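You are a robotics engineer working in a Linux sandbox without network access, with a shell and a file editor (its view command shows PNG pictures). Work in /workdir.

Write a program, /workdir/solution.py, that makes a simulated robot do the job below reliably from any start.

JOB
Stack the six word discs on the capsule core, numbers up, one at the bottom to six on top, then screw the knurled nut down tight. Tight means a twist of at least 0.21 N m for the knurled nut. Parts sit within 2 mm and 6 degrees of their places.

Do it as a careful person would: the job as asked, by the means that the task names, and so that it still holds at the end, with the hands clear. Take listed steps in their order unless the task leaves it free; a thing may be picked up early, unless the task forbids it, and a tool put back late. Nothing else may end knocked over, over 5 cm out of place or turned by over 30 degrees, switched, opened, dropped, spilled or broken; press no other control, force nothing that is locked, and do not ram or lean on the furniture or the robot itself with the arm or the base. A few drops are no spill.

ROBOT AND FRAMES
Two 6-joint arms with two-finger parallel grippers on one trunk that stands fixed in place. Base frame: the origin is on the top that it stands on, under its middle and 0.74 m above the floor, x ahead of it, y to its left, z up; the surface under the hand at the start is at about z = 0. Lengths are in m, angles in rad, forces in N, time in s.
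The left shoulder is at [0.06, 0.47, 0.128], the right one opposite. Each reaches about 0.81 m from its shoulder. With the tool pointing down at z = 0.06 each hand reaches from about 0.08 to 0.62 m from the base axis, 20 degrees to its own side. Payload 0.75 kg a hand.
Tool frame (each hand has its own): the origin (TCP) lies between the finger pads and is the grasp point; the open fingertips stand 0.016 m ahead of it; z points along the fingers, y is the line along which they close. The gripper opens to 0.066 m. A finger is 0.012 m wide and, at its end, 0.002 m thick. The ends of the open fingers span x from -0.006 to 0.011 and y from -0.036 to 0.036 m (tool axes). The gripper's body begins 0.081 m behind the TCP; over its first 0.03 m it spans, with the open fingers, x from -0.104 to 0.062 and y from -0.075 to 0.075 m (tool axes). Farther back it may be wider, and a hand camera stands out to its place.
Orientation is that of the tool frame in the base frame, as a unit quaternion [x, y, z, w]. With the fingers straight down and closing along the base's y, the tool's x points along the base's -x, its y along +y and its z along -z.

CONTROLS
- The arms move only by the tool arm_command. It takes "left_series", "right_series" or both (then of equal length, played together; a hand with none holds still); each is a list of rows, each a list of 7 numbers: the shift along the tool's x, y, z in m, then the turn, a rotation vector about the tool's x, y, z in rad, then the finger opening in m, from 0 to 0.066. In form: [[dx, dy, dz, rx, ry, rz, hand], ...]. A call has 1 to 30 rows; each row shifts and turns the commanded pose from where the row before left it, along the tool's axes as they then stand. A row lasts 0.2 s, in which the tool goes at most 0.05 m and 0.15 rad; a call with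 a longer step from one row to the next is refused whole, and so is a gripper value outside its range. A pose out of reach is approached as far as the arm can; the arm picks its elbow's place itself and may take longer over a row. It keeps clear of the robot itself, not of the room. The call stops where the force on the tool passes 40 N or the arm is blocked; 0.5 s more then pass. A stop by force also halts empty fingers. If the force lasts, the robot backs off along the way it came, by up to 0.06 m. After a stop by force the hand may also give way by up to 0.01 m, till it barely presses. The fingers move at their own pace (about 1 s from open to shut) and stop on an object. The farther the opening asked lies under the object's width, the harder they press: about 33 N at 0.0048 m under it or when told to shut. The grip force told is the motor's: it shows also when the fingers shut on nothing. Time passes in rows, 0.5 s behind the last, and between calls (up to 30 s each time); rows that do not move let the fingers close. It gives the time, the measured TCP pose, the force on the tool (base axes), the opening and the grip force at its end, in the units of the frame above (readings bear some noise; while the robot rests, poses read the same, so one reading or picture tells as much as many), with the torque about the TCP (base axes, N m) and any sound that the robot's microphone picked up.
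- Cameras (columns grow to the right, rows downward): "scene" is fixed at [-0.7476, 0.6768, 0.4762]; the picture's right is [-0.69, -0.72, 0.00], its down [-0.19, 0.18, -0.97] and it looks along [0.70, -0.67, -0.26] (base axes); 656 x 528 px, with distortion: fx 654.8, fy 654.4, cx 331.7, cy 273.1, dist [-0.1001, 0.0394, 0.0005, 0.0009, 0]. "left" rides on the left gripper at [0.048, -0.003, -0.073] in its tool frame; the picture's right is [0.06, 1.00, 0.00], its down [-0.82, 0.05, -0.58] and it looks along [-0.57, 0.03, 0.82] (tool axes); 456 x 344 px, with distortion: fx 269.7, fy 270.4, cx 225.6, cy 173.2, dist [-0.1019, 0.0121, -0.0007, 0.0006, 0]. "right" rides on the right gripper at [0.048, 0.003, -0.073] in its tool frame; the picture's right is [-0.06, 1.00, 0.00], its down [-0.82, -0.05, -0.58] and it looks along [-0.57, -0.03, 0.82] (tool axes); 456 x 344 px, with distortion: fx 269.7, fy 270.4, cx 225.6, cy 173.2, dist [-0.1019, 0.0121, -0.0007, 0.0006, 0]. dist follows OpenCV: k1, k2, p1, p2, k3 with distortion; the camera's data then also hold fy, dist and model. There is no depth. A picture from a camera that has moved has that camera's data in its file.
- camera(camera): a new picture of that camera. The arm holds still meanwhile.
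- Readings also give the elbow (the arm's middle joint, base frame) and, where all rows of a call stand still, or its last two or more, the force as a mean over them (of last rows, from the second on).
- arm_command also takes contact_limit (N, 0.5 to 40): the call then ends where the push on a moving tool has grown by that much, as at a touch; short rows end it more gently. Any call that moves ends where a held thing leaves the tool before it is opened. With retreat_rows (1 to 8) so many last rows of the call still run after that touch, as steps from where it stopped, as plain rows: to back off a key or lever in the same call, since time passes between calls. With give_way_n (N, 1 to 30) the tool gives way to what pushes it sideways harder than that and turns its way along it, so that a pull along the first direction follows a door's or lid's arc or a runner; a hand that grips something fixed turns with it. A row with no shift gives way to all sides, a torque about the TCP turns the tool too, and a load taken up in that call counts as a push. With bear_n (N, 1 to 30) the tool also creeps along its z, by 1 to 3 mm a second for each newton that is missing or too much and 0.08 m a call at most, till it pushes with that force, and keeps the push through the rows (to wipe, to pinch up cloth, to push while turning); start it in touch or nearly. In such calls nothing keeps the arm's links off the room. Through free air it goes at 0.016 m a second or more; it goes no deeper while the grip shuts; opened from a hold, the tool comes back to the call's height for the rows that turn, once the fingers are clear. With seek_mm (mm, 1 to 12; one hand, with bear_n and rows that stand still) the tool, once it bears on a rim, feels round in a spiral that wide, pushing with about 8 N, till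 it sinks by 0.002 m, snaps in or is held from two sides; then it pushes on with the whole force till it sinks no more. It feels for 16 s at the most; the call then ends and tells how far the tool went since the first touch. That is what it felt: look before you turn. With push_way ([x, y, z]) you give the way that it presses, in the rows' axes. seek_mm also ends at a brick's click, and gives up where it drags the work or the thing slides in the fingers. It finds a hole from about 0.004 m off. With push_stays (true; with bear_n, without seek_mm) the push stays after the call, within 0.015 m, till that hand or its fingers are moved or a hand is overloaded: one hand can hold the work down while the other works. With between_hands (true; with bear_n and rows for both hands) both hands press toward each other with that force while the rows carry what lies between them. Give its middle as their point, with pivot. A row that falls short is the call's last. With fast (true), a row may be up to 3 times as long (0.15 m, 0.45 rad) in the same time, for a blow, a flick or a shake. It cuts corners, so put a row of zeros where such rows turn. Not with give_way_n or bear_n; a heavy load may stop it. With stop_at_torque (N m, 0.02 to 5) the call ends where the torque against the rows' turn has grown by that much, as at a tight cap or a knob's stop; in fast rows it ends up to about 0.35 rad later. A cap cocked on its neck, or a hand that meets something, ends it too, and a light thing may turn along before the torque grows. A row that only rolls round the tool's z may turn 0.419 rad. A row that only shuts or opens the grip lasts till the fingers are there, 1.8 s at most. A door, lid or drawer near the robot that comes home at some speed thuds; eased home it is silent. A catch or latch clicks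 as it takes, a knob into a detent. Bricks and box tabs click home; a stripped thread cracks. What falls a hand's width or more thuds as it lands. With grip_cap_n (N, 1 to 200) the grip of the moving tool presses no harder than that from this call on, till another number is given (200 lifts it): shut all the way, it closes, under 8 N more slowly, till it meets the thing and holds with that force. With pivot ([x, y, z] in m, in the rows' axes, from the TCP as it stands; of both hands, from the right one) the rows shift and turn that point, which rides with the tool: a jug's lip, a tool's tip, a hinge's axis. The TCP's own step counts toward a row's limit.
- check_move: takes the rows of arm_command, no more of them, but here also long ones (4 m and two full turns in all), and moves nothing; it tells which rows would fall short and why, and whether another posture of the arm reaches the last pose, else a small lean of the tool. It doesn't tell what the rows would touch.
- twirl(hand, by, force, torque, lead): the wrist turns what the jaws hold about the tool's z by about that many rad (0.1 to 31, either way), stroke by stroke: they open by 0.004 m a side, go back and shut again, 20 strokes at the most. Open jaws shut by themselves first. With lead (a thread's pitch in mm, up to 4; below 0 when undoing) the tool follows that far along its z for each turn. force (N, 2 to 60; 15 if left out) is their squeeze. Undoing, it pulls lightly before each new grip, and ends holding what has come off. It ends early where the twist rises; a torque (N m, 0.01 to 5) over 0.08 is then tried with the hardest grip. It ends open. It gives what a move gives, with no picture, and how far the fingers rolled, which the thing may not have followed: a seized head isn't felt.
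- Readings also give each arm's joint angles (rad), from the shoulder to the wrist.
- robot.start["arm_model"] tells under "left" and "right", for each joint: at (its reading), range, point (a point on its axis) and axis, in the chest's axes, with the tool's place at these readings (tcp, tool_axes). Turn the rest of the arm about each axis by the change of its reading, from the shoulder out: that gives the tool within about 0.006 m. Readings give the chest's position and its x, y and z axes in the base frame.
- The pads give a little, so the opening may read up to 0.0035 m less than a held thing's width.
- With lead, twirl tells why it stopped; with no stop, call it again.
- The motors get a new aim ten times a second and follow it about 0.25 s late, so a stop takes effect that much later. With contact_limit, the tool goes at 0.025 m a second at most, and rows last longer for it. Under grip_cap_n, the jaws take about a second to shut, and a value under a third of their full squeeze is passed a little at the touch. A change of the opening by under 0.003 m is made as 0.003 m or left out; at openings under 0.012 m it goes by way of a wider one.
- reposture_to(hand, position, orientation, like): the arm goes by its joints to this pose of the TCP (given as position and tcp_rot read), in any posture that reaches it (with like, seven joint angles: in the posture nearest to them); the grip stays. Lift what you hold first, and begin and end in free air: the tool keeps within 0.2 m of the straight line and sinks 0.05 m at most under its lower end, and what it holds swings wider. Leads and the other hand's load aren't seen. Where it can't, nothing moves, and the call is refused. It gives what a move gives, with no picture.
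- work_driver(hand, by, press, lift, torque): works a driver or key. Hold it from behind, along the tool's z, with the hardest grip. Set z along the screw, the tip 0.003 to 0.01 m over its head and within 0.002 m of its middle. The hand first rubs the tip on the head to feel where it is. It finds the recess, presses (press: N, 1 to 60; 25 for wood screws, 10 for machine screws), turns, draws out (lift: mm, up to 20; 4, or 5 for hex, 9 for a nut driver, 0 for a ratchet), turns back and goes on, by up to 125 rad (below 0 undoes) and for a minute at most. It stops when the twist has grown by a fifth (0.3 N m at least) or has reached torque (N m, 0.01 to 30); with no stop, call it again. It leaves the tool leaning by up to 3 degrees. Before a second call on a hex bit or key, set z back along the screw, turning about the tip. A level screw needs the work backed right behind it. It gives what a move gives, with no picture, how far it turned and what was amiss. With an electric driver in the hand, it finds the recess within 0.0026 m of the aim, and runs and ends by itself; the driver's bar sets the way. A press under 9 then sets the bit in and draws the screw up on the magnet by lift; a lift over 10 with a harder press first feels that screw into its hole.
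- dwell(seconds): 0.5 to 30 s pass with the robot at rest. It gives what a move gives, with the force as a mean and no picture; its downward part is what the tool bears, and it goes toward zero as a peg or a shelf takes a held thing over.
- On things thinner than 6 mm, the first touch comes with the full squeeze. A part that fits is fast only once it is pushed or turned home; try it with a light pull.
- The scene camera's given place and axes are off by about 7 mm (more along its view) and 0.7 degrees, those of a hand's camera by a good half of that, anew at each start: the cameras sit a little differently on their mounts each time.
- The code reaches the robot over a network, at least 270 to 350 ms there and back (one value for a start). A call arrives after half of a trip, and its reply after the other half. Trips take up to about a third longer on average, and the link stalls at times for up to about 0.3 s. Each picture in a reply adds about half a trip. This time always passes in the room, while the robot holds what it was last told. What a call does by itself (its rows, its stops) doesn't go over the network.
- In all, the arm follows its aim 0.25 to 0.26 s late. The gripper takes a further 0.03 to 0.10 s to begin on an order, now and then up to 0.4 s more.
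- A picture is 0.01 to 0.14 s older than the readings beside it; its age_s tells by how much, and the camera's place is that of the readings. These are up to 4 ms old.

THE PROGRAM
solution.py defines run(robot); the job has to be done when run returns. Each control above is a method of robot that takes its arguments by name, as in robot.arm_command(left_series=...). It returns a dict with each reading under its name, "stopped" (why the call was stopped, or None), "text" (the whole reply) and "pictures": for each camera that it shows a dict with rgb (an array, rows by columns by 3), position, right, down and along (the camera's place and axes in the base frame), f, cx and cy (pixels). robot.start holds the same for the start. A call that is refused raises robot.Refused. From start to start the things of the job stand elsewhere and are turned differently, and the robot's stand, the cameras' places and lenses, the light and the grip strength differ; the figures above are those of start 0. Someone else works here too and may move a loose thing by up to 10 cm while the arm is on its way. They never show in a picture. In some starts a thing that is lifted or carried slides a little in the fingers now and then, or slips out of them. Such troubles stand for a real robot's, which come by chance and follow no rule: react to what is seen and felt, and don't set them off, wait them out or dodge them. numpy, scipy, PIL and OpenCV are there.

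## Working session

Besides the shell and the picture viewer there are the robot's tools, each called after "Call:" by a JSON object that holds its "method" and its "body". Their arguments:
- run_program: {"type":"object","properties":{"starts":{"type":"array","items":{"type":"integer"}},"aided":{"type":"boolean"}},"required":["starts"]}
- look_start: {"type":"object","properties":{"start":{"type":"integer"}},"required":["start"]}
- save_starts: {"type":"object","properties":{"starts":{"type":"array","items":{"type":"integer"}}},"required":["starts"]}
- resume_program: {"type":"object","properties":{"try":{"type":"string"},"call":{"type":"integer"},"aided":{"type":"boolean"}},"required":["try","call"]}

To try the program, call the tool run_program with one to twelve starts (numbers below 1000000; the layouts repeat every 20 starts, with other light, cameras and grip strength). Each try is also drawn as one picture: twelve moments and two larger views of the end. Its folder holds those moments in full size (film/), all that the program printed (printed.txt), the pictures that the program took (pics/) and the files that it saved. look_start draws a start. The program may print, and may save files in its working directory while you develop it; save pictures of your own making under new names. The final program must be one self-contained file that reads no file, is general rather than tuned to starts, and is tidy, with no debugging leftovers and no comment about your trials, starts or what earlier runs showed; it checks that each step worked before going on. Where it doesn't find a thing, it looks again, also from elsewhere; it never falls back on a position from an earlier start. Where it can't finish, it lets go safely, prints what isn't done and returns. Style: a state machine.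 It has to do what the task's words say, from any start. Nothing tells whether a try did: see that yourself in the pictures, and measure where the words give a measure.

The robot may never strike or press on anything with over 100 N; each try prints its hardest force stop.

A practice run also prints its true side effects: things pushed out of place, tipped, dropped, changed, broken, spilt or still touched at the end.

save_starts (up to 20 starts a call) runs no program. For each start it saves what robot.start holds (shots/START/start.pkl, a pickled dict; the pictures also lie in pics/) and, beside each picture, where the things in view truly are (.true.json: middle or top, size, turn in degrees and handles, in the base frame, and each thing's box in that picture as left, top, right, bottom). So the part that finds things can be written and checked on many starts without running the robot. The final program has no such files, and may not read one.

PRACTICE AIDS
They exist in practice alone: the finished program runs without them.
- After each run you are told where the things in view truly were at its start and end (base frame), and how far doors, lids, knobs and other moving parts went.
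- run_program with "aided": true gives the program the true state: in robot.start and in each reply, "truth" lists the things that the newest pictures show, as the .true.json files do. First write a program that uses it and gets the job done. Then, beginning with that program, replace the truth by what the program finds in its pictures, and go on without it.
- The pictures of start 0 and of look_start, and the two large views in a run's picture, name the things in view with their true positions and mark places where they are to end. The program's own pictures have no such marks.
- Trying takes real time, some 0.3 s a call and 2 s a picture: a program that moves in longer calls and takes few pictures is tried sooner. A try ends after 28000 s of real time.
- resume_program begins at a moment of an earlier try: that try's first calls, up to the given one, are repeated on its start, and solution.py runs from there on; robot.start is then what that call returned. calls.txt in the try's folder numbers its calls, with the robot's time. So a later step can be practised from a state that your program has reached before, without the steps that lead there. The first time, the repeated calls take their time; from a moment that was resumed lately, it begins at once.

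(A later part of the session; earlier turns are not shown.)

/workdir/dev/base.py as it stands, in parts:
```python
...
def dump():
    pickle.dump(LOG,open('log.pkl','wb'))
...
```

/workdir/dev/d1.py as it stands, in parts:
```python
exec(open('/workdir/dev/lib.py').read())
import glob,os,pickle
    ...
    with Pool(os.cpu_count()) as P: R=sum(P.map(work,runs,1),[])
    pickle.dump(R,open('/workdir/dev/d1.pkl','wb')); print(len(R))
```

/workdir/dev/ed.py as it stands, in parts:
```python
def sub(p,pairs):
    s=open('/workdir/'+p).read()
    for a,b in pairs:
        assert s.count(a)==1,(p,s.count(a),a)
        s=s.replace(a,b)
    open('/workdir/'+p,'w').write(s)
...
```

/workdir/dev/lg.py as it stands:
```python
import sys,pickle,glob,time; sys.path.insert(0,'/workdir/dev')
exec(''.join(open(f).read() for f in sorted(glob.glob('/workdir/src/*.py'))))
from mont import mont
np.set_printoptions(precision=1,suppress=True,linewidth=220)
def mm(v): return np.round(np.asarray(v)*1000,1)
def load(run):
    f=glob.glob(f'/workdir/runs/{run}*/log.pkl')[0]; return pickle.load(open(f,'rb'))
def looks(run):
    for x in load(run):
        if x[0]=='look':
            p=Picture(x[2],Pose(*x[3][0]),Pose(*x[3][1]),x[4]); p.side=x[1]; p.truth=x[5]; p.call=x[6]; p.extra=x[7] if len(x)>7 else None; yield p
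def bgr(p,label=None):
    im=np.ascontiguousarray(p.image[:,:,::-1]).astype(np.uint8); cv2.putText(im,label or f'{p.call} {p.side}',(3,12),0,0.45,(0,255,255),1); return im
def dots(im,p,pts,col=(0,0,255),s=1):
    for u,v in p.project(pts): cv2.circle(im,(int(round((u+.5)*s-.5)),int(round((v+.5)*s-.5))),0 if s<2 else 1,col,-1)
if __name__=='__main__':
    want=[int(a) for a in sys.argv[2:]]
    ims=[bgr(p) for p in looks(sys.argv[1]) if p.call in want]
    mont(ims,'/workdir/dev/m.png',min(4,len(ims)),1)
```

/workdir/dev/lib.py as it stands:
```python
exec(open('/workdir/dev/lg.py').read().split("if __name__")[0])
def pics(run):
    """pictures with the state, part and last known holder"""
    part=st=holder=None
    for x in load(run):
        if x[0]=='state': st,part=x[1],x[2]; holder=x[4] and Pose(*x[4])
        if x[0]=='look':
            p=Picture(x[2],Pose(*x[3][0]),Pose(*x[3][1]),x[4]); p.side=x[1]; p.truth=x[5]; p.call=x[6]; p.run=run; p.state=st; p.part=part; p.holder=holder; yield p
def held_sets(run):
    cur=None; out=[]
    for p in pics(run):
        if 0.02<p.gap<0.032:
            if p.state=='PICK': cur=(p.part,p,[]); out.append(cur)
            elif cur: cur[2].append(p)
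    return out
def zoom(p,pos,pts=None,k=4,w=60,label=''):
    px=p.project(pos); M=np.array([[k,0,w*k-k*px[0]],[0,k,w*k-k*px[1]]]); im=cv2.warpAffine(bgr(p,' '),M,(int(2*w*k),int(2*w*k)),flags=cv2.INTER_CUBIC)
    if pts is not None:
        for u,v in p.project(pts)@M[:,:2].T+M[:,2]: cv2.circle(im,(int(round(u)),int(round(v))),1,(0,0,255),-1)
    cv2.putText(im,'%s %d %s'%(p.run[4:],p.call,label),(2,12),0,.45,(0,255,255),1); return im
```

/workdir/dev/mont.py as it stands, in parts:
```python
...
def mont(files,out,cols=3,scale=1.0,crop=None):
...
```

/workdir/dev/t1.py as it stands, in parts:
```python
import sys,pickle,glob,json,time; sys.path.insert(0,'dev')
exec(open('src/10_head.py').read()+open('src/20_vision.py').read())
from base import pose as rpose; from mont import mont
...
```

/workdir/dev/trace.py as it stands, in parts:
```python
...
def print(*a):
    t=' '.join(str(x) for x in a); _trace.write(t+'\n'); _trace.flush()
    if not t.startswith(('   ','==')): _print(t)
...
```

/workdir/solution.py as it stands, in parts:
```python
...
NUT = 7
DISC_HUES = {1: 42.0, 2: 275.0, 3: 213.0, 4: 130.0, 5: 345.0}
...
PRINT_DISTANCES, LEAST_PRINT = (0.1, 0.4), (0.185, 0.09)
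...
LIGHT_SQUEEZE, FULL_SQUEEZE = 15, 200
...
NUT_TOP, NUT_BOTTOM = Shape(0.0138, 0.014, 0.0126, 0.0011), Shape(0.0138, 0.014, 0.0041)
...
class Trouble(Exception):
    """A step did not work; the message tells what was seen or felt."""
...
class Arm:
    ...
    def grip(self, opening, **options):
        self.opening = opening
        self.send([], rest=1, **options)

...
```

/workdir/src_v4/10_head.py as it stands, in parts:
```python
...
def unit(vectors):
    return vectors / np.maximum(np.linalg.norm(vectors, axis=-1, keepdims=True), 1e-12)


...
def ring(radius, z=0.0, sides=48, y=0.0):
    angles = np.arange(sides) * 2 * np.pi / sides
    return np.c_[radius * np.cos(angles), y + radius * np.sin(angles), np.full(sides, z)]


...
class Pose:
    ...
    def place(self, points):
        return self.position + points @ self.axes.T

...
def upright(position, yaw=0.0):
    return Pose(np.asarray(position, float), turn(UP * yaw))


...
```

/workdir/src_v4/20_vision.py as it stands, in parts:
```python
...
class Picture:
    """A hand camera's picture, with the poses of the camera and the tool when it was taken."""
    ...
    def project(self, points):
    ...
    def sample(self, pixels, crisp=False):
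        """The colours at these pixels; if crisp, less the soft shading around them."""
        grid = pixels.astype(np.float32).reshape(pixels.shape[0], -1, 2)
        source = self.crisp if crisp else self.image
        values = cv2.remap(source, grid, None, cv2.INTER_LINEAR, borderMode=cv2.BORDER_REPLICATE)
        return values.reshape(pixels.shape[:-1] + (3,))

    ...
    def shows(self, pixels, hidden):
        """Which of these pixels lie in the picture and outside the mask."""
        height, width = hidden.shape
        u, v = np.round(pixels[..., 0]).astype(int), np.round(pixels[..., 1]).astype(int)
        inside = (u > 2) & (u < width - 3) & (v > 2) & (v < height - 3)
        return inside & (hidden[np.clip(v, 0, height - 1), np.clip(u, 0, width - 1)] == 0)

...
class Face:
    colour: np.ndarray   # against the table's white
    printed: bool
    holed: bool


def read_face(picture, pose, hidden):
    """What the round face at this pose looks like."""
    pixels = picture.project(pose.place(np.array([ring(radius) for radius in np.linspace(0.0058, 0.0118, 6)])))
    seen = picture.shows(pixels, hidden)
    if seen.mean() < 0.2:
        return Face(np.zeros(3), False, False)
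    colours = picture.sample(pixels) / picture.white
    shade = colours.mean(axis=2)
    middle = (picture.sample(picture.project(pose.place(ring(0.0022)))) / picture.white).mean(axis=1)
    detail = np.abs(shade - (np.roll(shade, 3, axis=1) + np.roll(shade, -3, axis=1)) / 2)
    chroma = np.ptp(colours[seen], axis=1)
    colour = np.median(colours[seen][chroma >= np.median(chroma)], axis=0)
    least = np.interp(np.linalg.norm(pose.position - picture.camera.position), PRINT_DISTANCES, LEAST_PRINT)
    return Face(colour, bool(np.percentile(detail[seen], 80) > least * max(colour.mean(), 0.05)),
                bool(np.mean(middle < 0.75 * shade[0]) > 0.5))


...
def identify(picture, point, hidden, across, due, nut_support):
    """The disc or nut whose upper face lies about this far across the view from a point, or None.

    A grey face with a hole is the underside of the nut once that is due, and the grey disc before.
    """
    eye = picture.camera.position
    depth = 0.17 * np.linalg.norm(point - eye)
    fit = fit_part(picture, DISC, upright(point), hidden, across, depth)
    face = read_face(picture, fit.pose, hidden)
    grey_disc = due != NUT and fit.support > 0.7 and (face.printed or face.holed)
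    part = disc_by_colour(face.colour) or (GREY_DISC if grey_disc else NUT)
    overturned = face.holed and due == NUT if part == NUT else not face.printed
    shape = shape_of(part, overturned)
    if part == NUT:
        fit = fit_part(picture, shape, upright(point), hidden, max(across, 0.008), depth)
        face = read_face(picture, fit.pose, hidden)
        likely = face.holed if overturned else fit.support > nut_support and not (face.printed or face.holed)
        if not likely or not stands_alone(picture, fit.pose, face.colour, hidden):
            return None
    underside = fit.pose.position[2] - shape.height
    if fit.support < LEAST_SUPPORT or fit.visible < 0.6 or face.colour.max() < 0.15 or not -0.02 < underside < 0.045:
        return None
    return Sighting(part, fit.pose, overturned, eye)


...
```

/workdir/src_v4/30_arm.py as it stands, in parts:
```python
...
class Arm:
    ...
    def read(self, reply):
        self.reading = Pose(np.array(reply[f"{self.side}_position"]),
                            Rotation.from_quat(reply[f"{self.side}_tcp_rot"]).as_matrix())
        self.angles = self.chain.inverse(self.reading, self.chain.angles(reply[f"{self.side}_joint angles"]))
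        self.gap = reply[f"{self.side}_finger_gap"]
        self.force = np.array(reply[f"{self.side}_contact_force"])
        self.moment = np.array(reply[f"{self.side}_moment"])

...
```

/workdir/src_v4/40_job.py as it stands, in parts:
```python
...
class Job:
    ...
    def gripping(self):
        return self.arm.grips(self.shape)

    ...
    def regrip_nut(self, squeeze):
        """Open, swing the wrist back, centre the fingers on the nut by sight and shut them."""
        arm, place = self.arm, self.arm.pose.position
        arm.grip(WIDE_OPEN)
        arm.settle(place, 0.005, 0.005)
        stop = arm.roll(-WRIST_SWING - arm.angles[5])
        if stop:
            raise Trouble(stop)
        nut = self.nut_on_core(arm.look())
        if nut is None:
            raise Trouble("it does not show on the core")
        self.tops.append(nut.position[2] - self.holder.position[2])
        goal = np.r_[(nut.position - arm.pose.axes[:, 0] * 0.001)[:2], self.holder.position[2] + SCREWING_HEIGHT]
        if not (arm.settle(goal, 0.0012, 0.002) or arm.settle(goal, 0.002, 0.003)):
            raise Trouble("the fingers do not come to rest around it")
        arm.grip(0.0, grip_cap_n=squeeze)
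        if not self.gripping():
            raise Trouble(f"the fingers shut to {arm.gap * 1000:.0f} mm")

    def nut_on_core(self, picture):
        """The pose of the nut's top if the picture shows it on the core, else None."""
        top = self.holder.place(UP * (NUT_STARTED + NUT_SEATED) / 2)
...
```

View /workdir/dev/m.png

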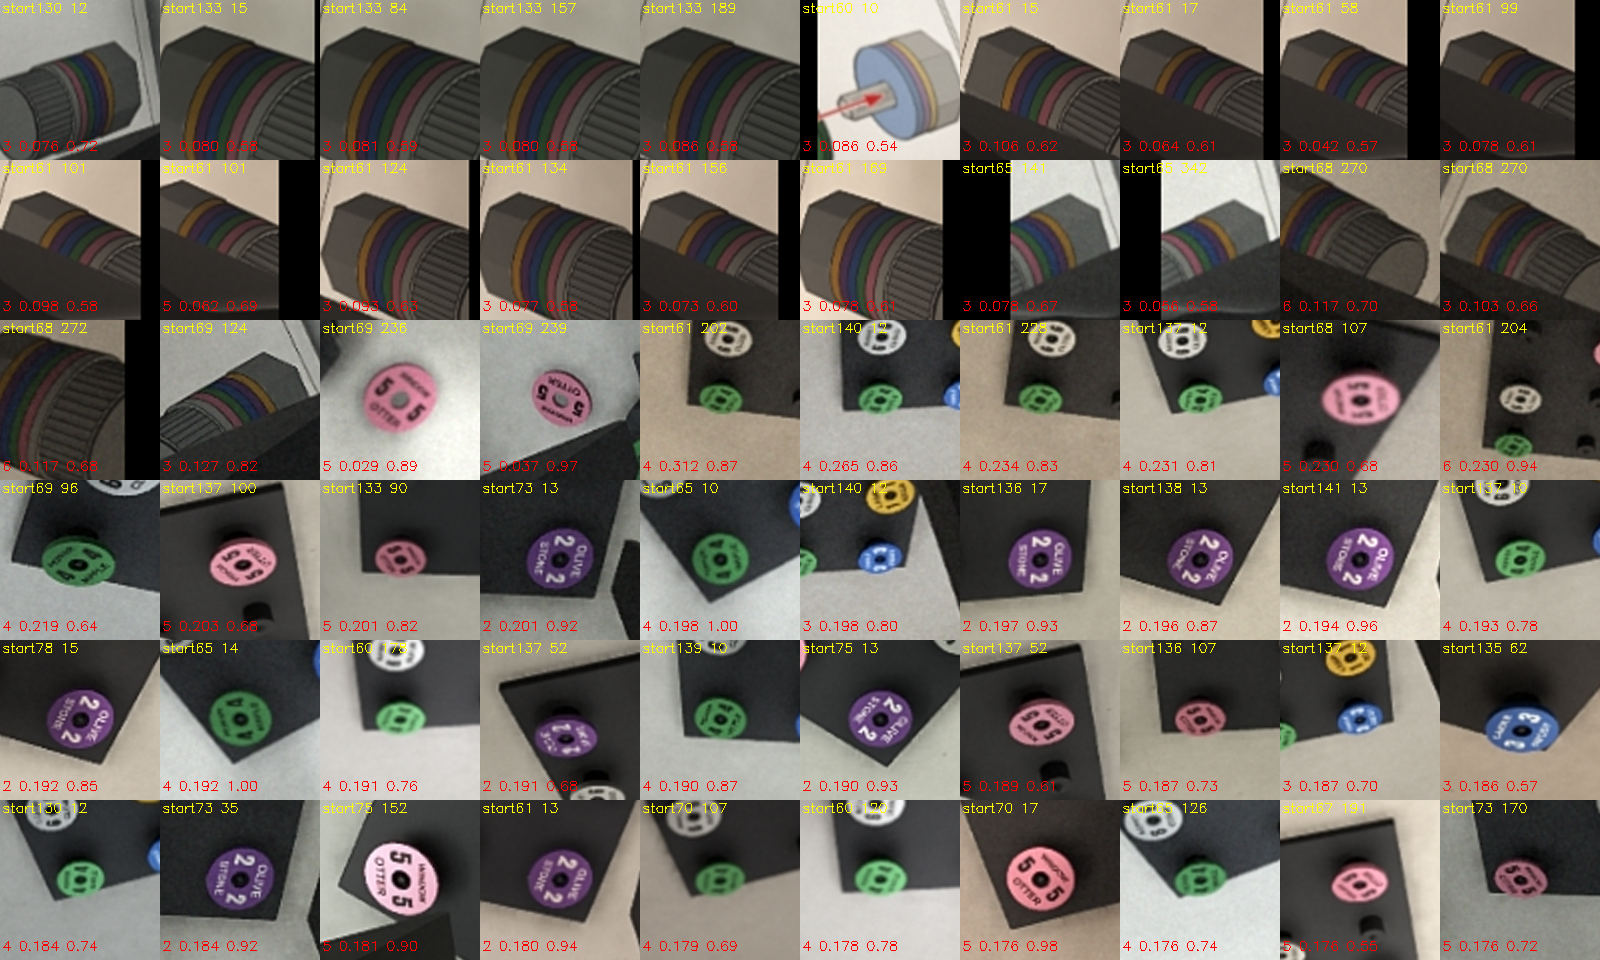

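```bash
cd /workdir && cat > dev/d3.py <<'EOF'
exec(open('/workdir/dev/lib.py').read())
R=pickle.load(open('/workdir/dev/d1.pkl','rb'))
by={}
for r in R: by.setdefault((r['run'],r['call']),[]).append(r)
for run in sorted({r['run'] for r in R}):
    for x in load(run):
        if x[0]!='look' or (run,x[6]) not in by: continue
        p=Picture(x[2],Pose(*x[3][0]),Pose(*x[3][1]),x[4])
        for r in by[run,x[6]]:
            pose=upright(r['pos'])
            px = p.project(pose.place(np.array([ring(radius) for radius in np.linspace(0.0058, 0.0118, 6)])))
            seen=p.shows(px,p.fingers); r['cols']=(p.sample(px)/p.white)[seen]; r['face']=read_face(p,pose,p.fingers)
pickle.dump(R,open('/workdir/dev/d1.pkl','wb'))
EOF
time python dev/d3.py; cat > dev/d2.py <<'EOF'
exec(open('/workdir/dev/lib.py').read())
R=pickle.load(open('/workdir/dev/d1.pkl','rb'))
for r in R:
    c=r['cols']; col=r['face'].colour; tint=c-c.mean(axis=1,keepdims=True); t=unit(col-col.mean())
    r['pure']=float(tint.mean(axis=0)@t/np.linalg.norm(tint,axis=1).mean()); r['v']=col.max(); r['chroma']=np.ptp(col)
    r['far']=r['pos'][0]>0.39 and not(r['run'].endswith('69') and r['part']==5)
for part in range(1,7):
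    T=[r for r in R if r['part']==part and not r['far']]; F=[r for r in R if r['part']==part and r['far']]
    print(part,len(T),*[k+' '+' '.join('%.2f'%v for v in np.percentile([r[k] for r in T],[0,1,5,50])) for k in('pure','v','chroma')])
    print('     false',' | '.join('%.2f %.2f %.2f'%(r['pure'],r['v'],r['chroma']) for r in F))
near=[r for r in R if not r['far']]
ims=[]
for r in sorted([r for r in near if r['part']<6],key=lambda r:r['pure'])[:20]+sorted([r for r in near if r['part']<6],key=lambda r:r['chroma'])[:20]+sorted([r for r in near if r['part']==6],key=lambda r:r['v'])[:10]:
    im=r['img'].copy(); cv2.putText(im,'%d p%.2f v%.2f c%.2f'%(r['part'],r['pure'],r['v'],r['chroma']),(2,150),0,.42,(0,0,255),1); ims.append(im)
mont(ims,'/workdir/dev/m.png',10,1)
EOF
python dev/d2.py
```

```text
1 93 pure 0.99 1.00 1.00 1.00 v 0.62 0.71 0.74 0.95 chroma 0.48 0.54 0.56 0.69
     false 0.76 0.38 0.14
2 133 pure 0.99 0.99 0.99 1.00 v 0.45 0.47 0.50 0.69 chroma 0.19 0.20 0.25 0.31
     false 
3 176 pure 0.19 0.67 0.99 1.00 v 0.26 0.37 0.53 0.86 chroma 0.06 0.15 0.27 0.57
     false 0.26 0.40 0.17 | 0.29 0.27 0.07 | 0.30 0.27 0.07 | 0.32 0.28 0.07 | 0.30 0.28 0.08 | 0.60 0.93 0.24 | 0.38 0.38 0.12 | 0.36 0.34 0.11 | 0.39 0.34 0.11 | 0.45 0.31 0.10 | 0.46 0.34 0.11 | 0.36 0.36 0.14 | 0.33 0.35 0.12 | 0.43 0.34 0.11 | 0.34 0.36 0.13 | 0.42 0.37 0.14 | 0.30 0.37 0.11 | 0.27 0.36 0.12 | 0.23 0.34 0.11 | 0.24 0.32 0.10 | 0.27 0.35 0.13 | 0.32 0.31 0.08 | 0.28 0.33 0.12 | 0.32 0.30 0.09 | 0.31 0.29 0.09 | 0.26 0.31 0.09
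4 199 pure 0.99 0.99 1.00 1.00 v 0.42 0.44 0.48 0.65 chroma 0.19 0.20 0.22 0.30
     false 
5 281 pure 0.59 0.93 0.99 1.00 v 0.67 0.72 0.82 1.05 chroma 0.22 0.24 0.29 0.35
     false 0.84 0.37 0.10
6 288 pure -0.23 0.04 0.26 0.86 v 0.35 0.47 0.55 0.87 chroma 0.00 0.01 0.01 0.03
     false 0.57 0.35 0.01 | 0.61 0.32 0.01
real	0m7.739s
user	0m7.027s
sys	0m0.770s
```

View /workdir/dev/m.png

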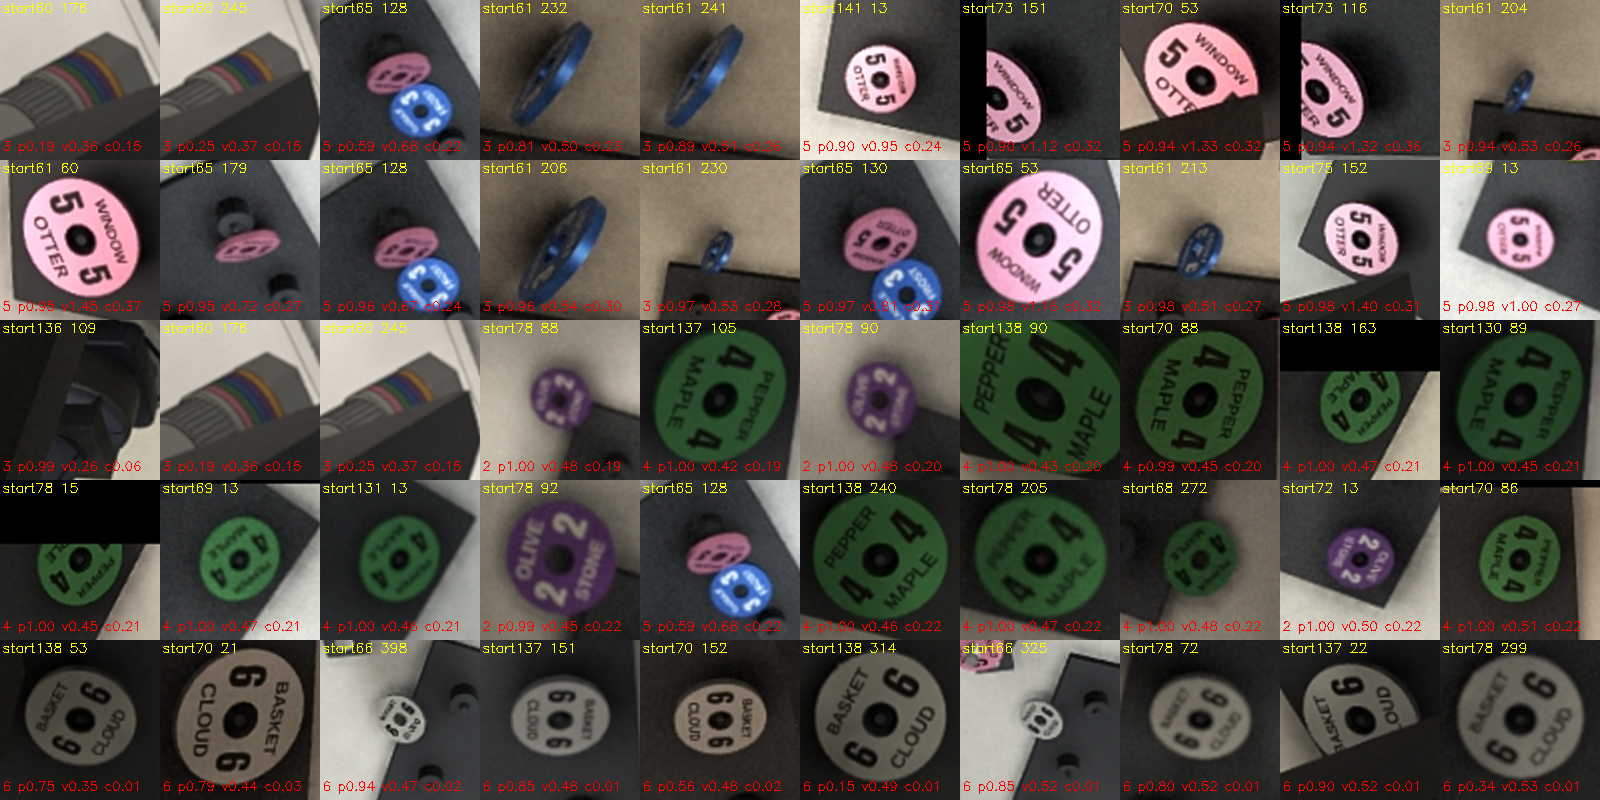

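```bash
cd /workdir && python - <<'EOF'
import pickle,numpy as np
exec(open('/workdir/dev/lib.py').read())
R=pickle.load(open('/workdir/dev/d1.pkl','rb'))
T=[];F=[]
for r in R:
    if r['part']==6: continue
    c=r['cols']; t=c-c.mean(axis=1,keepdims=True); v=np.linalg.norm(t.mean(axis=0))/np.linalg.norm(t,axis=1).mean()
    (F if r['pos'][0]>0.39 and not(r['run'].endswith('69') and r['part']==5) else T).append(round(float(v),2))
print(sorted(T)[:20]); print(sorted(F))
EOF
```

```text
[0.29, 0.35, 0.64, 0.81, 0.89, 0.91, 0.92, 0.94, 0.94, 0.95, 0.95, 0.96, 0.96, 0.96, 0.97, 0.97, 0.98, 0.98, 0.98, 0.99]
[0.24, 0.27, 0.3, 0.3, 0.31, 0.31, 0.32, 0.32, 0.32, 0.33, 0.33, 0.33, 0.33, 0.34, 0.37, 0.37, 0.38, 0.39, 0.42, 0.42, 0.43, 0.46, 0.46, 0.47, 0.48, 0.61, 0.76, 0.85]
```

```bash
cd /workdir && python - <<'EOF'
exec(open('dev/ed.py').read())
sub('src/20_vision.py',[
("""    printed: bool
    holed: bool
""","""    printed: bool
    holed: bool
    streaked: bool       # of several hues, like the leaflet's drawing of the stack
"""),
("return Face(np.zeros(3), False, False)","return Face(np.zeros(3), False, False, False)"),
("""    least = np.interp(np.linalg.norm(pose.position - picture.camera.position), PRINT_DISTANCES, LEAST_PRINT)
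""","""    tints = colours[seen] - shade[seen][:, None]
    least = np.interp(np.linalg.norm(pose.position - picture.camera.position), PRINT_DISTANCES, LEAST_PRINT)
"""),
("""                bool(np.mean(middle < 0.75 * shade[0]) > 0.5))
""","""                bool(np.mean(middle < 0.75 * shade[0]) > 0.5),
                bool(np.linalg.norm(tints.mean(axis=0)) < 0.62 * np.linalg.norm(tints, axis=1).mean()))
"""),
("""    overturned = face.holed and due == NUT if part == NUT else not face.printed
""","""    if part in DISC_HUES and face.streaked:
        return None
    overturned = face.holed and due == NUT if part == NUT else not face.printed
"""),
])
sub('src/40_job.py',[
("""        arm.grip(0.0, grip_cap_n=squeeze)
        if not self.gripping():
            raise Trouble(f"the fingers shut to {arm.gap * 1000:.0f} mm")
""","""        arm.grip(0.0, grip_cap_n=squeeze)
        if not self.gripping():
            raise Trouble(f"the fingers shut to {arm.gap * 1000:.0f} mm")
        if squeeze == FULL_SQUEEZE and arm.gap > 2 * NUT_TOP.radius + 0.0002:
            raise Trouble("the fingers shut on the disc under it")
"""),
])
EOF
diff -r src src_v4; python dev/build.py final; awk 'length>120' solution.py; python -m pyflakes solution.py 2>&1 | head; wc -l solution.py; tail -5 solution.py; grep -n "^$" solution.py | awk -F: 'NR>2 && $1==p+1 && p==q+1 {print "3 blank at",$1} {q=p; p=$1}'; cat dev/build.py
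```

```text
diff -r src/20_vision.py src_v4/20_vision.py
344d343
<     streaked: bool       # of several hues, like the leaflet's drawing of the stack
352c351
<         return Face(np.zeros(3), False, False, False)
---
>         return Face(np.zeros(3), False, False)
359d357
<     tints = colours[seen] - shade[seen][:, None]
362,363c360
<                 bool(np.mean(middle < 0.75 * shade[0]) > 0.5),
<                 bool(np.linalg.norm(tints.mean(axis=0)) < 0.62 * np.linalg.norm(tints, axis=1).mean()))
---
>                 bool(np.mean(middle < 0.75 * shade[0]) > 0.5))
453,454d449
<     if part in DISC_HUES and face.streaked:
<         return None
diff -r src/40_job.py src_v4/40_job.py
540,541d539
<         if squeeze == FULL_SQUEEZE and arm.gap > 2 * NUT_TOP.radius + 0.0002:
<             raise Trouble("the fingers shut on the disc under it")
python3.13: No module named pyflakes
1533 solution.py
        return State.END


def run(robot):
    Job(robot).run()
import sys,glob
# usage: build.py [final | extra dev files...]
parts=sorted(glob.glob('/workdir/src/*.py'))
s=''.join(open(p).read() for p in parts)
if sys.argv[1:]!=['final']:
    for f in ['dev/trace.py']+sys.argv[1:]+['dev/tail.py']: s+='\n\n'+open('/workdir/'+f).read()
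open('/workdir/solution.py','w').write(s)
```

Call:
{"method": "run_program", "body": {"starts": [152,153,154,155,156,157,159,160,161,162,163,164]}}

```text
start 152: the program ran to its end; ended at 621 s after 394 calls; force stops 0; side effects: none; picture: runs/055_start152/film.png
truly, at the start (base frame, m): word disc middle [0.155, 0.106, 0.019], turned -93.0 degrees; word disc middle [0.192, 0.03, 0.019], turned -111.0 degrees; word disc middle [0.175, 0.163, 0.019], turned -102.0 degrees; word disc middle [0.232, 0.143, 0.019], turned -129.0 degrees; word disc middle [0.135, 0.05, 0.019], turned -84.0 degrees; word disc middle [0.212, 0.087, 0.019], turned -120.0 degrees; knurled nut middle [0.193, -0.114, 0.007], turned 125.0 degrees; capsule core middle [0.285, -0.1, 0.028], turned -90.0 degrees; capsule leaflet middle [0.492, 0.011, 0.133], turned -97.0 degrees; disc stand middle [0.184, 0.096, 0.01], turned -109.0 degrees
truly, at the end (base frame, m): word disc middle [0.285, -0.1, 0.024], turned -104.0 degrees; word disc middle [0.285, -0.1, 0.026], turned -112.0 degrees; word disc middle [0.285, -0.1, 0.029], turned -107.0 degrees; word disc middle [0.285, -0.1, 0.032], turned -134.0 degrees; word disc middle [0.285, -0.1, 0.035], turned -87.0 degrees; word disc middle [0.285, -0.1, 0.038], turned -124.0 degrees; knurled nut middle [0.285, -0.1, 0.047], turned 167.0 degrees; capsule core middle [0.285, -0.1, 0.028], turned -92.0 degrees; disc stand middle [0.184, 0.097, 0.01], turned -109.0 degrees; boxed capsule kit middle [0.573, -0.567, 0.066], turned -89.0 degrees; boxed capsule kit middle [0.577, -0.57, 0.022], turned -90.0 degrees
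Done: six discs are stacked and the nut has taken a twist of about 0.34 N m.

start 153: the program ran to its end; ended at 801 s after 533 calls; force stops 0; side effects: none; picture: runs/055_start153/film.png
truly, at the start (base frame, m): word disc middle [0.144, 0.131, 0.019], turned -72.0 degrees; word disc middle [0.206, 0.073, 0.019], turned -90.0 degrees; word disc middle [0.142, 0.19, 0.019], turned -81.0 degrees; word disc middle [0.202, 0.193, 0.019], turned -108.0 degrees; word disc middle [0.146, 0.071, 0.019], turned -63.0 degrees; word disc middle [0.204, 0.133, 0.019], turned -99.0 degrees; knurled nut middle [0.173, -0.083, 0.007], turned -179.0 degrees; capsule core middle [0.285, 0.05, 0.028], turned -90.0 degrees; capsule leaflet middle [0.476, -0.021, 0.133], turned -87.0 degrees; disc stand middle [0.174, 0.132, 0.01], turned -88.0 degrees
truly, at the end (base frame, m): word disc middle [0.285, 0.05, 0.024], turned -78.0 degrees; word disc middle [0.285, 0.05, 0.026], turned -93.0 degrees; word disc middle [0.285, 0.05, 0.029], turned -82.0 degrees; word disc middle [0.285, 0.05, 0.032], turned -108.0 degrees; word disc middle [0.285, 0.05, 0.035], turned -67.0 degrees; word disc middle [0.285, 0.05, 0.038], turned -114.0 degrees; knurled nut middle [0.285, 0.05, 0.047], turned -101.0 degrees; disc stand middle [0.174, 0.131, 0.01], turned -88.0 degrees; boxed capsule kit middle [0.573, -0.417, 0.066], turned -89.0 degrees; boxed capsule kit middle [0.577, -0.42, 0.022], turned -90.0 degrees; capsule core middle [0.285, 0.05, 0.028], turned -92.0 degrees; boxed capsule kit middle [0.582, -0.543, 0.022], turned -88.0 degrees; capsule leaflet middle [0.476, -0.021, 0.133], turned -87.0 degrees
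PICK, disc 5: it does not show where it was seen before
PICK, the knurled nut: it does not show where it was seen before
CARRY, the knurled nut: stopped in row 5 (right hand): the held thing left the tool; the commanded pose is now the measured one
PICK, the knurled nut: it does not show under the fingers
Done: six discs are stacked and the nut has taken a twist of about 0.29 N m.

start 154: the program ran to its end; ended at 640 s after 452 calls; force stops 0; side effects: none; picture: runs/055_start154/film.png
truly, at the start (base frame, m): word disc middle [0.11, 0.128, 0.019], turned -56.0 degrees; word disc middle [0.185, 0.089, 0.019], turned -74.0 degrees; word disc middle [0.091, 0.186, 0.019], turned -65.0 degrees; word disc middle [0.148, 0.204, 0.019], turned -92.0 degrees; word disc middle [0.128, 0.071, 0.019], turned -47.0 degrees; word disc middle [0.167, 0.147, 0.019], turned -83.0 degrees; knurled nut middle [0.072, -0.201, 0.007], turned 11.0 degrees; capsule core middle [0.235, 0.0, 0.028], turned -90.0 degrees; capsule leaflet middle [0.429, 0.072, 0.133], turned -85.0 degrees; disc stand middle [0.138, 0.138, 0.01], turned -72.0 degrees
truly, at the end (base frame, m): word disc middle [0.235, 0.0, 0.024], turned -59.0 degrees; word disc middle [0.235, 0.0, 0.026], turned -75.0 degrees; word disc middle [0.235, 0.0, 0.029], turned -71.0 degrees; word disc middle [0.235, 0.0, 0.032], turned -97.0 degrees; word disc middle [0.235, 0.0, 0.035], turned -52.0 degrees; word disc middle [0.235, 0.0, 0.038], turned -87.0 degrees; knurled nut middle [0.235, 0.0, 0.047], turned 70.0 degrees; boxed capsule kit middle [0.523, -0.467, 0.066], turned -89.0 degrees; disc stand middle [0.138, 0.137, 0.01], turned -72.0 degrees; boxed capsule kit middle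 [0.527, -0.47, 0.022], turned -90.0 degrees; capsule leaflet middle [0.429, 0.072, 0.133], turned -85.0 degrees; boxed capsule kit middle [0.532, -0.593, 0.022], turned -88.0 degrees; capsule core middle [0.235, 0.0, 0.028], turned -92.0 degrees
Done: six discs are stacked and the nut has taken a twist of about 0.25 N m.

start 155: the program ran to its end; ended at 554 s after 371 calls; force stops 0; side effects: none; picture: runs/055_start155/film.png
truly, at the start (base frame, m): word disc middle [0.135, 0.168, 0.019], turned -106.0 degrees; word disc middle [0.154, 0.086, 0.019], turned -124.0 degrees; word disc middle [0.166, 0.22, 0.019], turned -115.0 degrees; word disc middle [0.217, 0.188, 0.019], turned -142.0 degrees; word disc middle [0.103, 0.117, 0.019], turned -97.0 degrees; word disc middle [0.186, 0.137, 0.019], turned -133.0 degrees; knurled nut middle [0.234, -0.332, 0.007], turned -26.0 degrees; capsule leaflet middle [0.411, -0.17, 0.133], turned -100.0 degrees; capsule core middle [0.185, -0.1, 0.028], turned -90.0 degrees; disc stand middle [0.16, 0.153, 0.01], turned -122.0 degrees
truly, at the end (base frame, m): word disc middle [0.185, -0.1, 0.024], turned -107.0 degrees; word disc middle [0.184, -0.1, 0.026], turned -128.0 degrees; word disc middle [0.185, -0.1, 0.029], turned -116.0 degrees; word disc middle [0.185, -0.1, 0.032], turned -142.0 degrees; word disc middle [0.185, -0.1, 0.035], turned -110.0 degrees; word disc middle [0.185, -0.1, 0.038], turned -140.0 degrees; knurled nut middle [0.185, -0.1, 0.047], turned 33.0 degrees; capsule leaflet middle [0.411, -0.17, 0.133], turned -100.0 degrees; disc stand middle [0.16, 0.153, 0.01], turned -122.0 degrees; boxed capsule kit middle [0.473, -0.567, 0.066], turned -89.0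 degrees; capsule core middle [0.185, -0.1, 0.028], turned -92.0 degrees; boxed capsule kit middle [0.477, -0.57, 0.022], turned -90.0 degrees; boxed capsule kit middle [0.482, -0.693, 0.022], turned -88.0 degrees
Done: six discs are stacked and the nut has taken a twist of about 0.36 N m.

start 156: the program ran to its end; ended at 806 s after 569 calls; force stops 0; side effects: none; picture: runs/055_start156/film.png
truly, at the start (base frame, m): word disc middle [0.13, 0.109, 0.019], turned -70.0 degrees; word disc middle [0.194, 0.053, 0.019], turned -88.0 degrees; word disc middle [0.126, 0.168, 0.019], turned -79.0 degrees; word disc middle [0.186, 0.173, 0.019], turned -106.0 degrees; word disc middle [0.134, 0.049, 0.019], turned -61.0 degrees; word disc middle [0.19, 0.113, 0.019], turned -97.0 degrees; knurled nut middle [0.33, -0.16, 0.007], turned -115.0 degrees; capsule core middle [0.285, -0.05, 0.028], turned -90.0 degrees; disc stand middle [0.16, 0.111, 0.01], turned -86.0 degrees; capsule leaflet middle [0.519, -0.08, 0.133], turned -94.0 degrees
truly, at the end (base frame, m): word disc middle [0.285, -0.05, 0.024], turned -92.0 degrees; word disc middle [0.285, -0.05, 0.026], turned -76.0 degrees; word disc middle [0.285, -0.05, 0.029], turned -80.0 degrees; word disc middle [0.285, -0.05, 0.032], turned -110.0 degrees; word disc middle [0.285, -0.05, 0.035], turned -62.0 degrees; word disc middle [0.285, -0.05, 0.038], turned -99.0 degrees; knurled nut middle [0.285, -0.05, 0.047], turned -12.0 degrees; disc stand middle [0.16, 0.111, 0.01], turned -86.0 degrees; capsule core middle [0.285, -0.05, 0.028], turned -92.0 degrees; boxed capsule kit middle [0.573, -0.517, 0.066], turned -89.0 degrees; boxed capsule kit middle [0.577,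 -0.52, 0.022], turned -90.0 degrees; capsule leaflet middle [0.519, -0.08, 0.133], turned -94.0 degrees
ALIGN, disc 4: the hand does not come to rest over the core
PICK, the knurled nut: it does not show under the fingers
Done: six discs are stacked and the nut has taken a twist of about 0.36 N m.

start 157: the program ran to its end; ended at 604 s after 387 calls; force stops 0; side effects: none; picture: runs/055_start157/film.png
truly, at the start (base frame, m): word disc middle [0.119, 0.091, 0.019], turned -59.0 degrees; word disc middle [0.193, 0.049, 0.019], turned -77.0 degrees; word disc middle [0.103, 0.149, 0.019], turned -68.0 degrees; word disc middle [0.161, 0.165, 0.019], turned -95.0 degrees; word disc middle [0.135, 0.033, 0.019], turned -50.0 degrees; word disc middle [0.177, 0.107, 0.019], turned -86.0 degrees; knurled nut middle [0.22, -0.28, 0.007], turned 87.0 degrees; capsule leaflet middle [0.415, 0.0, 0.133], turned -75.0 degrees; capsule core middle [0.185, -0.1, 0.028], turned -90.0 degrees; disc stand middle [0.148, 0.099, 0.01], turned -75.0 degrees
truly, at the end (base frame, m): word disc middle [0.185, -0.1, 0.024], turned -62.0 degrees; word disc middle [0.185, -0.1, 0.026], turned -78.0 degrees; word disc middle [0.185, -0.1, 0.029], turned -72.0 degrees; word disc middle [0.185, -0.1, 0.032], turned -99.0 degrees; word disc middle [0.185, -0.1, 0.035], turned -51.0 degrees; word disc middle [0.185, -0.1, 0.038], turned -88.0 degrees; knurled nut middle [0.185, -0.1, 0.047], turned 145.0 degrees; boxed capsule kit middle [0.473, -0.567, 0.066], turned -89.0 degrees; capsule core middle [0.185, -0.1, 0.028], turned -92.0 degrees; boxed capsule kit middle [0.477, -0.57, 0.022], turned -90.0 degrees; disc stand middle [0.148, 0.099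, 0.01], turned -75.0 degrees; capsule leaflet middle [0.415, 0.0, 0.133], turned -75.0 degrees; boxed capsule kit middle [0.482, -0.693, 0.022], turned -88.0 degrees
Done: six discs are stacked and the nut has taken a twist of about 0.32 N m.

start 159: the program ran to its end; ended at 595 s after 395 calls; force stops 0; side effects: none; picture: runs/055_start159/film.png
truly, at the start (base frame, m): word disc middle [0.194, 0.084, 0.019], turned -82.0 degrees; word disc middle [0.244, 0.016, 0.019], turned -100.0 degrees; word disc middle [0.203, 0.143, 0.019], turned -91.0 degrees; word disc middle [0.262, 0.135, 0.019], turned -118.0 degrees; word disc middle [0.185, 0.025, 0.019], turned -73.0 degrees; word disc middle [0.253, 0.075, 0.019], turned -109.0 degrees; knurled nut middle [0.305, -0.142, 0.007], turned 78.0 degrees; capsule core middle [0.335, -0.05, 0.028], turned -90.0 degrees; disc stand middle [0.224, 0.08, 0.01], turned -98.0 degrees; capsule leaflet middle [0.512, -0.065, 0.133], turned -89.0 degrees
truly, at the end (base frame, m): word disc middle [0.335, -0.049, 0.024], turned -82.0 degrees; word disc middle [0.335, -0.049, 0.026], turned -103.0 degrees; word disc middle [0.335, -0.049, 0.029], turned -96.0 degrees; word disc middle [0.335, -0.05, 0.032], turned -121.0 degrees; word disc middle [0.335, -0.05, 0.035], turned -78.0 degrees; word disc middle [0.335, -0.05, 0.038], turned -109.0 degrees; knurled nut middle [0.335, -0.05, 0.047], turned 137.0 degrees; disc stand middle [0.224, 0.08, 0.01], turned -98.0 degrees; capsule core middle [0.335, -0.05, 0.028], turned -91.0 degrees; capsule leaflet middle [0.512, -0.065, 0.133], turned -89.0 degrees; boxed capsule kit middle [0.623, -0.517, 0.066], turned -89.0 degrees
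Done: six discs are stacked and the nut has taken a twist of about 0.30 N m.

start 160: the program ran to its end; ended at 626 s after 431 calls; force stops 0; side effects: none; picture: runs/055_start160/film.png
truly, at the start (base frame, m): word disc middle [0.131, 0.087, 0.019], turned -76.0 degrees; word disc middle [0.189, 0.025, 0.019], turned -94.0 degrees; word disc middle [0.134, 0.147, 0.019], turned -85.0 degrees; word disc middle [0.194, 0.145, 0.019], turned -112.0 degrees; word disc middle [0.129, 0.027, 0.019], turned -67.0 degrees; word disc middle [0.191, 0.085, 0.019], turned -103.0 degrees; knurled nut middle [0.052, -0.247, 0.007], turned 81.0 degrees; capsule leaflet middle [0.381, -0.201, 0.133], turned -85.0 degrees; disc stand middle [0.161, 0.086, 0.01], turned -92.0 degrees; capsule core middle [0.185, -0.15, 0.028], turned -90.0 degrees; boxed capsule kit middle [0.473, -0.617, 0.066], turned -89.0 degrees
truly, at the end (base frame, m): word disc middle [0.185, -0.15, 0.024], turned -80.0 degrees; word disc middle [0.185, -0.15, 0.026], turned -99.0 degrees; word disc middle [0.185, -0.15, 0.029], turned -89.0 degrees; word disc middle [0.185, -0.15, 0.032], turned -117.0 degrees; word disc middle [0.185, -0.15, 0.035], turned -73.0 degrees; word disc middle [0.185, -0.15, 0.038], turned -109.0 degrees; knurled nut middle [0.185, -0.15, 0.047], turned 142.0 degrees; capsule leaflet middle [0.381, -0.201, 0.133], turned -85.0 degrees; capsule core middle [0.185, -0.15, 0.028], turned -92.0 degrees; boxed capsule kit middle [0.473, -0.617, 0.066], turned -89.0 degrees; disc stand middle [0.161, 0.084, 0.01], turned -92.0 degrees; boxed capsule kit middle [0.477, -0.62, 0.022], turned -90.0 degrees
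Done: six discs are stacked and the nut has taken a twist of about 0.30 N m.

start 161: the program ran to its end; ended at 616 s after 401 calls; force stops 0; side effects: none; picture: runs/055_start161/film.png
truly, at the start (base frame, m): word disc middle [0.22, 0.175, 0.019], turned -85.0 degrees; word disc middle [0.267, 0.105, 0.019], turned -103.0 degrees; word disc middle [0.231, 0.234, 0.019], turned -94.0 degrees; word disc middle [0.29, 0.223, 0.019], turned -121.0 degrees; word disc middle [0.208, 0.117, 0.019], turned -76.0 degrees; word disc middle [0.279, 0.164, 0.019], turned -112.0 degrees; knurled nut middle [0.269, -0.144, 0.007], turned 97.0 degrees; capsule core middle [0.285, -0.05, 0.028], turned -90.0 degrees; capsule leaflet middle [0.519, -0.158, 0.133], turned -82.0 degrees; disc stand middle [0.249, 0.17, 0.01], turned -101.0 degrees
truly, at the end (base frame, m): word disc middle [0.285, -0.049, 0.024], turned -85.0 degrees; word disc middle [0.285, -0.05, 0.026], turned -106.0 degrees; word disc middle [0.285, -0.049, 0.029], turned -96.0 degrees; word disc middle [0.285, -0.049, 0.032], turned -123.0 degrees; word disc middle [0.285, -0.05, 0.035], turned -81.0 degrees; word disc middle [0.285, -0.05, 0.038], turned -122.0 degrees; knurled nut middle [0.285, -0.05, 0.047], turned 126.0 degrees; disc stand middle [0.249, 0.171, 0.01], turned -101.0 degrees; capsule leaflet middle [0.519, -0.158, 0.133], turned -82.0 degrees; capsule core middle [0.285, -0.05, 0.028], turned -92.0 degrees; boxed capsule kit middle [0.573, -0.517, 0.066], turned -89.0 degrees; boxed capsule kit middle [0.577, -0.52, 0.022], turned -90.0 degrees
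Done: six discs are stacked and the nut has taken a twist of about 0.30 N m.

start 162: the program ran to its end; ended at 548 s after 362 calls; force stops 0; side effects: none; picture: runs/055_start162/film.png
truly, at the start (base frame, m): word disc middle [0.109, 0.188, 0.019], turned -76.0 degrees; word disc middle [0.167, 0.126, 0.019], turned -94.0 degrees; word disc middle [0.111, 0.248, 0.019], turned -85.0 degrees; word disc middle [0.171, 0.246, 0.019], turned -112.0 degrees; word disc middle [0.107, 0.128, 0.019], turned -67.0 degrees; word disc middle [0.169, 0.186, 0.019], turned -103.0 degrees; knurled nut middle [0.141, -0.074, 0.007], turned 158.0 degrees; boxed capsule kit middle [0.473, -0.467, 0.066], turned -89.0 degrees; boxed capsule kit middle [0.477, -0.47, 0.022], turned -90.0 degrees; boxed capsule kit middle [0.482, -0.593, 0.022], turned -88.0 degrees; disc stand middle [0.139, 0.187, 0.01], turned -92.0 degrees
truly, at the end (base frame, m): word disc middle [0.184, 0.0, 0.024], turned -77.0 degrees; word disc middle [0.185, 0.0, 0.026], turned -96.0 degrees; word disc middle [0.185, 0.0, 0.029], turned -86.0 degrees; word disc middle [0.185, 0.0, 0.032], turned -116.0 degrees; word disc middle [0.185, 0.0, 0.035], turned -71.0 degrees; word disc middle [0.185, 0.0, 0.038], turned -108.0 degrees; knurled nut middle [0.185, 0.0, 0.047], turned -143.0 degrees; boxed capsule kit middle [0.473, -0.467, 0.066], turned -89.0 degrees; disc stand middle [0.139, 0.187, 0.01], turned -92.0 degrees; boxed capsule kit middle [0.477, -0.47, 0.022], turned -90.0 degrees; boxed capsule kit middle [0.482, -0.593, 0.022], turned -88.0 degrees; capsule leaflet middle [0.376, 0.049, 0.133], turned -94.0 degrees; capsule core middle [0.185, 0.0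, 0.028], turned -92.0 degrees
Done: six discs are stacked and the nut has taken a twist of about 0.32 N m.

start 163: the program ran to its end; ended at 632 s after 414 calls; force stops 0; side effects: none; picture: runs/055_start163/film.png
truly, at the start (base frame, m): word disc middle [0.227, 0.238, 0.019], turned -56.0 degrees; word disc middle [0.302, 0.199, 0.019], turned -74.0 degrees; word disc middle [0.208, 0.295, 0.019], turned -65.0 degrees; word disc middle [0.265, 0.314, 0.019], turned -92.0 degrees; word disc middle [0.245, 0.181, 0.019], turned -47.0 degrees; word disc middle [0.284, 0.256, 0.019], turned -83.0 degrees; knurled nut middle [0.231, -0.139, 0.007], turned -151.0 degrees; boxed capsule kit middle [0.523, -0.417, 0.066], turned -89.0 degrees; boxed capsule kit middle [0.527, -0.42, 0.022], turned -90.0 degrees; boxed capsule kit middle [0.532, -0.543, 0.022], turned -88.0 degrees; disc stand middle [0.255, 0.247, 0.01], turned -72.0 degrees; capsule leaflet middle [0.464, 0.116, 0.133], turned -86.0 degrees
truly, at the end (base frame, m): word disc middle [0.235, 0.05, 0.024], turned -57.0 degrees; word disc middle [0.235, 0.05, 0.026], turned -75.0 degrees; word disc middle [0.235, 0.05, 0.029], turned -66.0 degrees; word disc middle [0.235, 0.05, 0.032], turned -97.0 degrees; word disc middle [0.235, 0.05, 0.035], turned -49.0 degrees; word disc middle [0.235, 0.05, 0.038], turned -87.0 degrees; knurled nut middle [0.235, 0.05, 0.047], turned -92.0 degrees; disc stand middle [0.255, 0.247, 0.01], turned -72.0 degrees; boxed capsule kit middle [0.523, -0.417, 0.066], turned -89.0 degrees; boxed capsule kit middle [0.527, -0.42, 0.022], turned -90.0 degrees; capsule leaflet middle [0.464, 0.116, 0.133], turned -86.0 degrees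; boxed capsule kit middle [0.532, -0.543, 0.022], turned -88.0 degrees; capsule core middle [0.235, 0.05, 0.028], turned -91.0 degrees
Done: six discs are stacked and the nut has taken a twist of about 0.30 N m.

start 164: the program ran to its end; ended at 687 s after 449 calls; force stops 0; side effects: none; picture: runs/055_start164/film.png
truly, at the start (base frame, m): word disc middle [0.22, 0.106, 0.019], turned -72.0 degrees; word disc middle [0.281, 0.048, 0.019], turned -90.0 degrees; word disc middle [0.218, 0.166, 0.019], turned -81.0 degrees; word disc middle [0.278, 0.168, 0.019], turned -108.0 degrees; word disc middle [0.221, 0.046, 0.019], turned -63.0 degrees; word disc middle [0.28, 0.108, 0.019], turned -99.0 degrees; knurled nut middle [0.253, -0.286, 0.007], turned -116.0 degrees; disc stand middle [0.25, 0.107, 0.01], turned -88.0 degrees; capsule core middle [0.285, -0.1, 0.028], turned -90.0 degrees; capsule leaflet middle [0.508, -0.032, 0.133], turned -87.0 degrees
truly, at the end (base frame, m): word disc middle [0.285, -0.099, 0.024], turned -83.0 degrees; word disc middle [0.284, -0.1, 0.026], turned -93.0 degrees; word disc middle [0.284, -0.1, 0.029], turned -83.0 degrees; word disc middle [0.285, -0.1, 0.032], turned -108.0 degrees; word disc middle [0.285, -0.1, 0.035], turned -67.0 degrees; word disc middle [0.285, -0.1, 0.038], turned -102.0 degrees; knurled nut middle [0.285, -0.1, 0.047], turned -75.0 degrees; capsule core middle [0.285, -0.1, 0.028], turned -91.0 degrees; disc stand middle [0.25, 0.107, 0.01], turned -88.0 degrees; boxed capsule kit middle [0.573, -0.567, 0.066], turned -89.0 degrees; boxed capsule kit middle [0.577, -0.57, 0.022], turned -90.0 degrees
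PICK, disc 1: the fingers shut to 0 mm
PICK, the knurled nut: it does not show where it was seen before
Done: six discs are stacked and the nut has taken a twist of about 0.32 N m.
```

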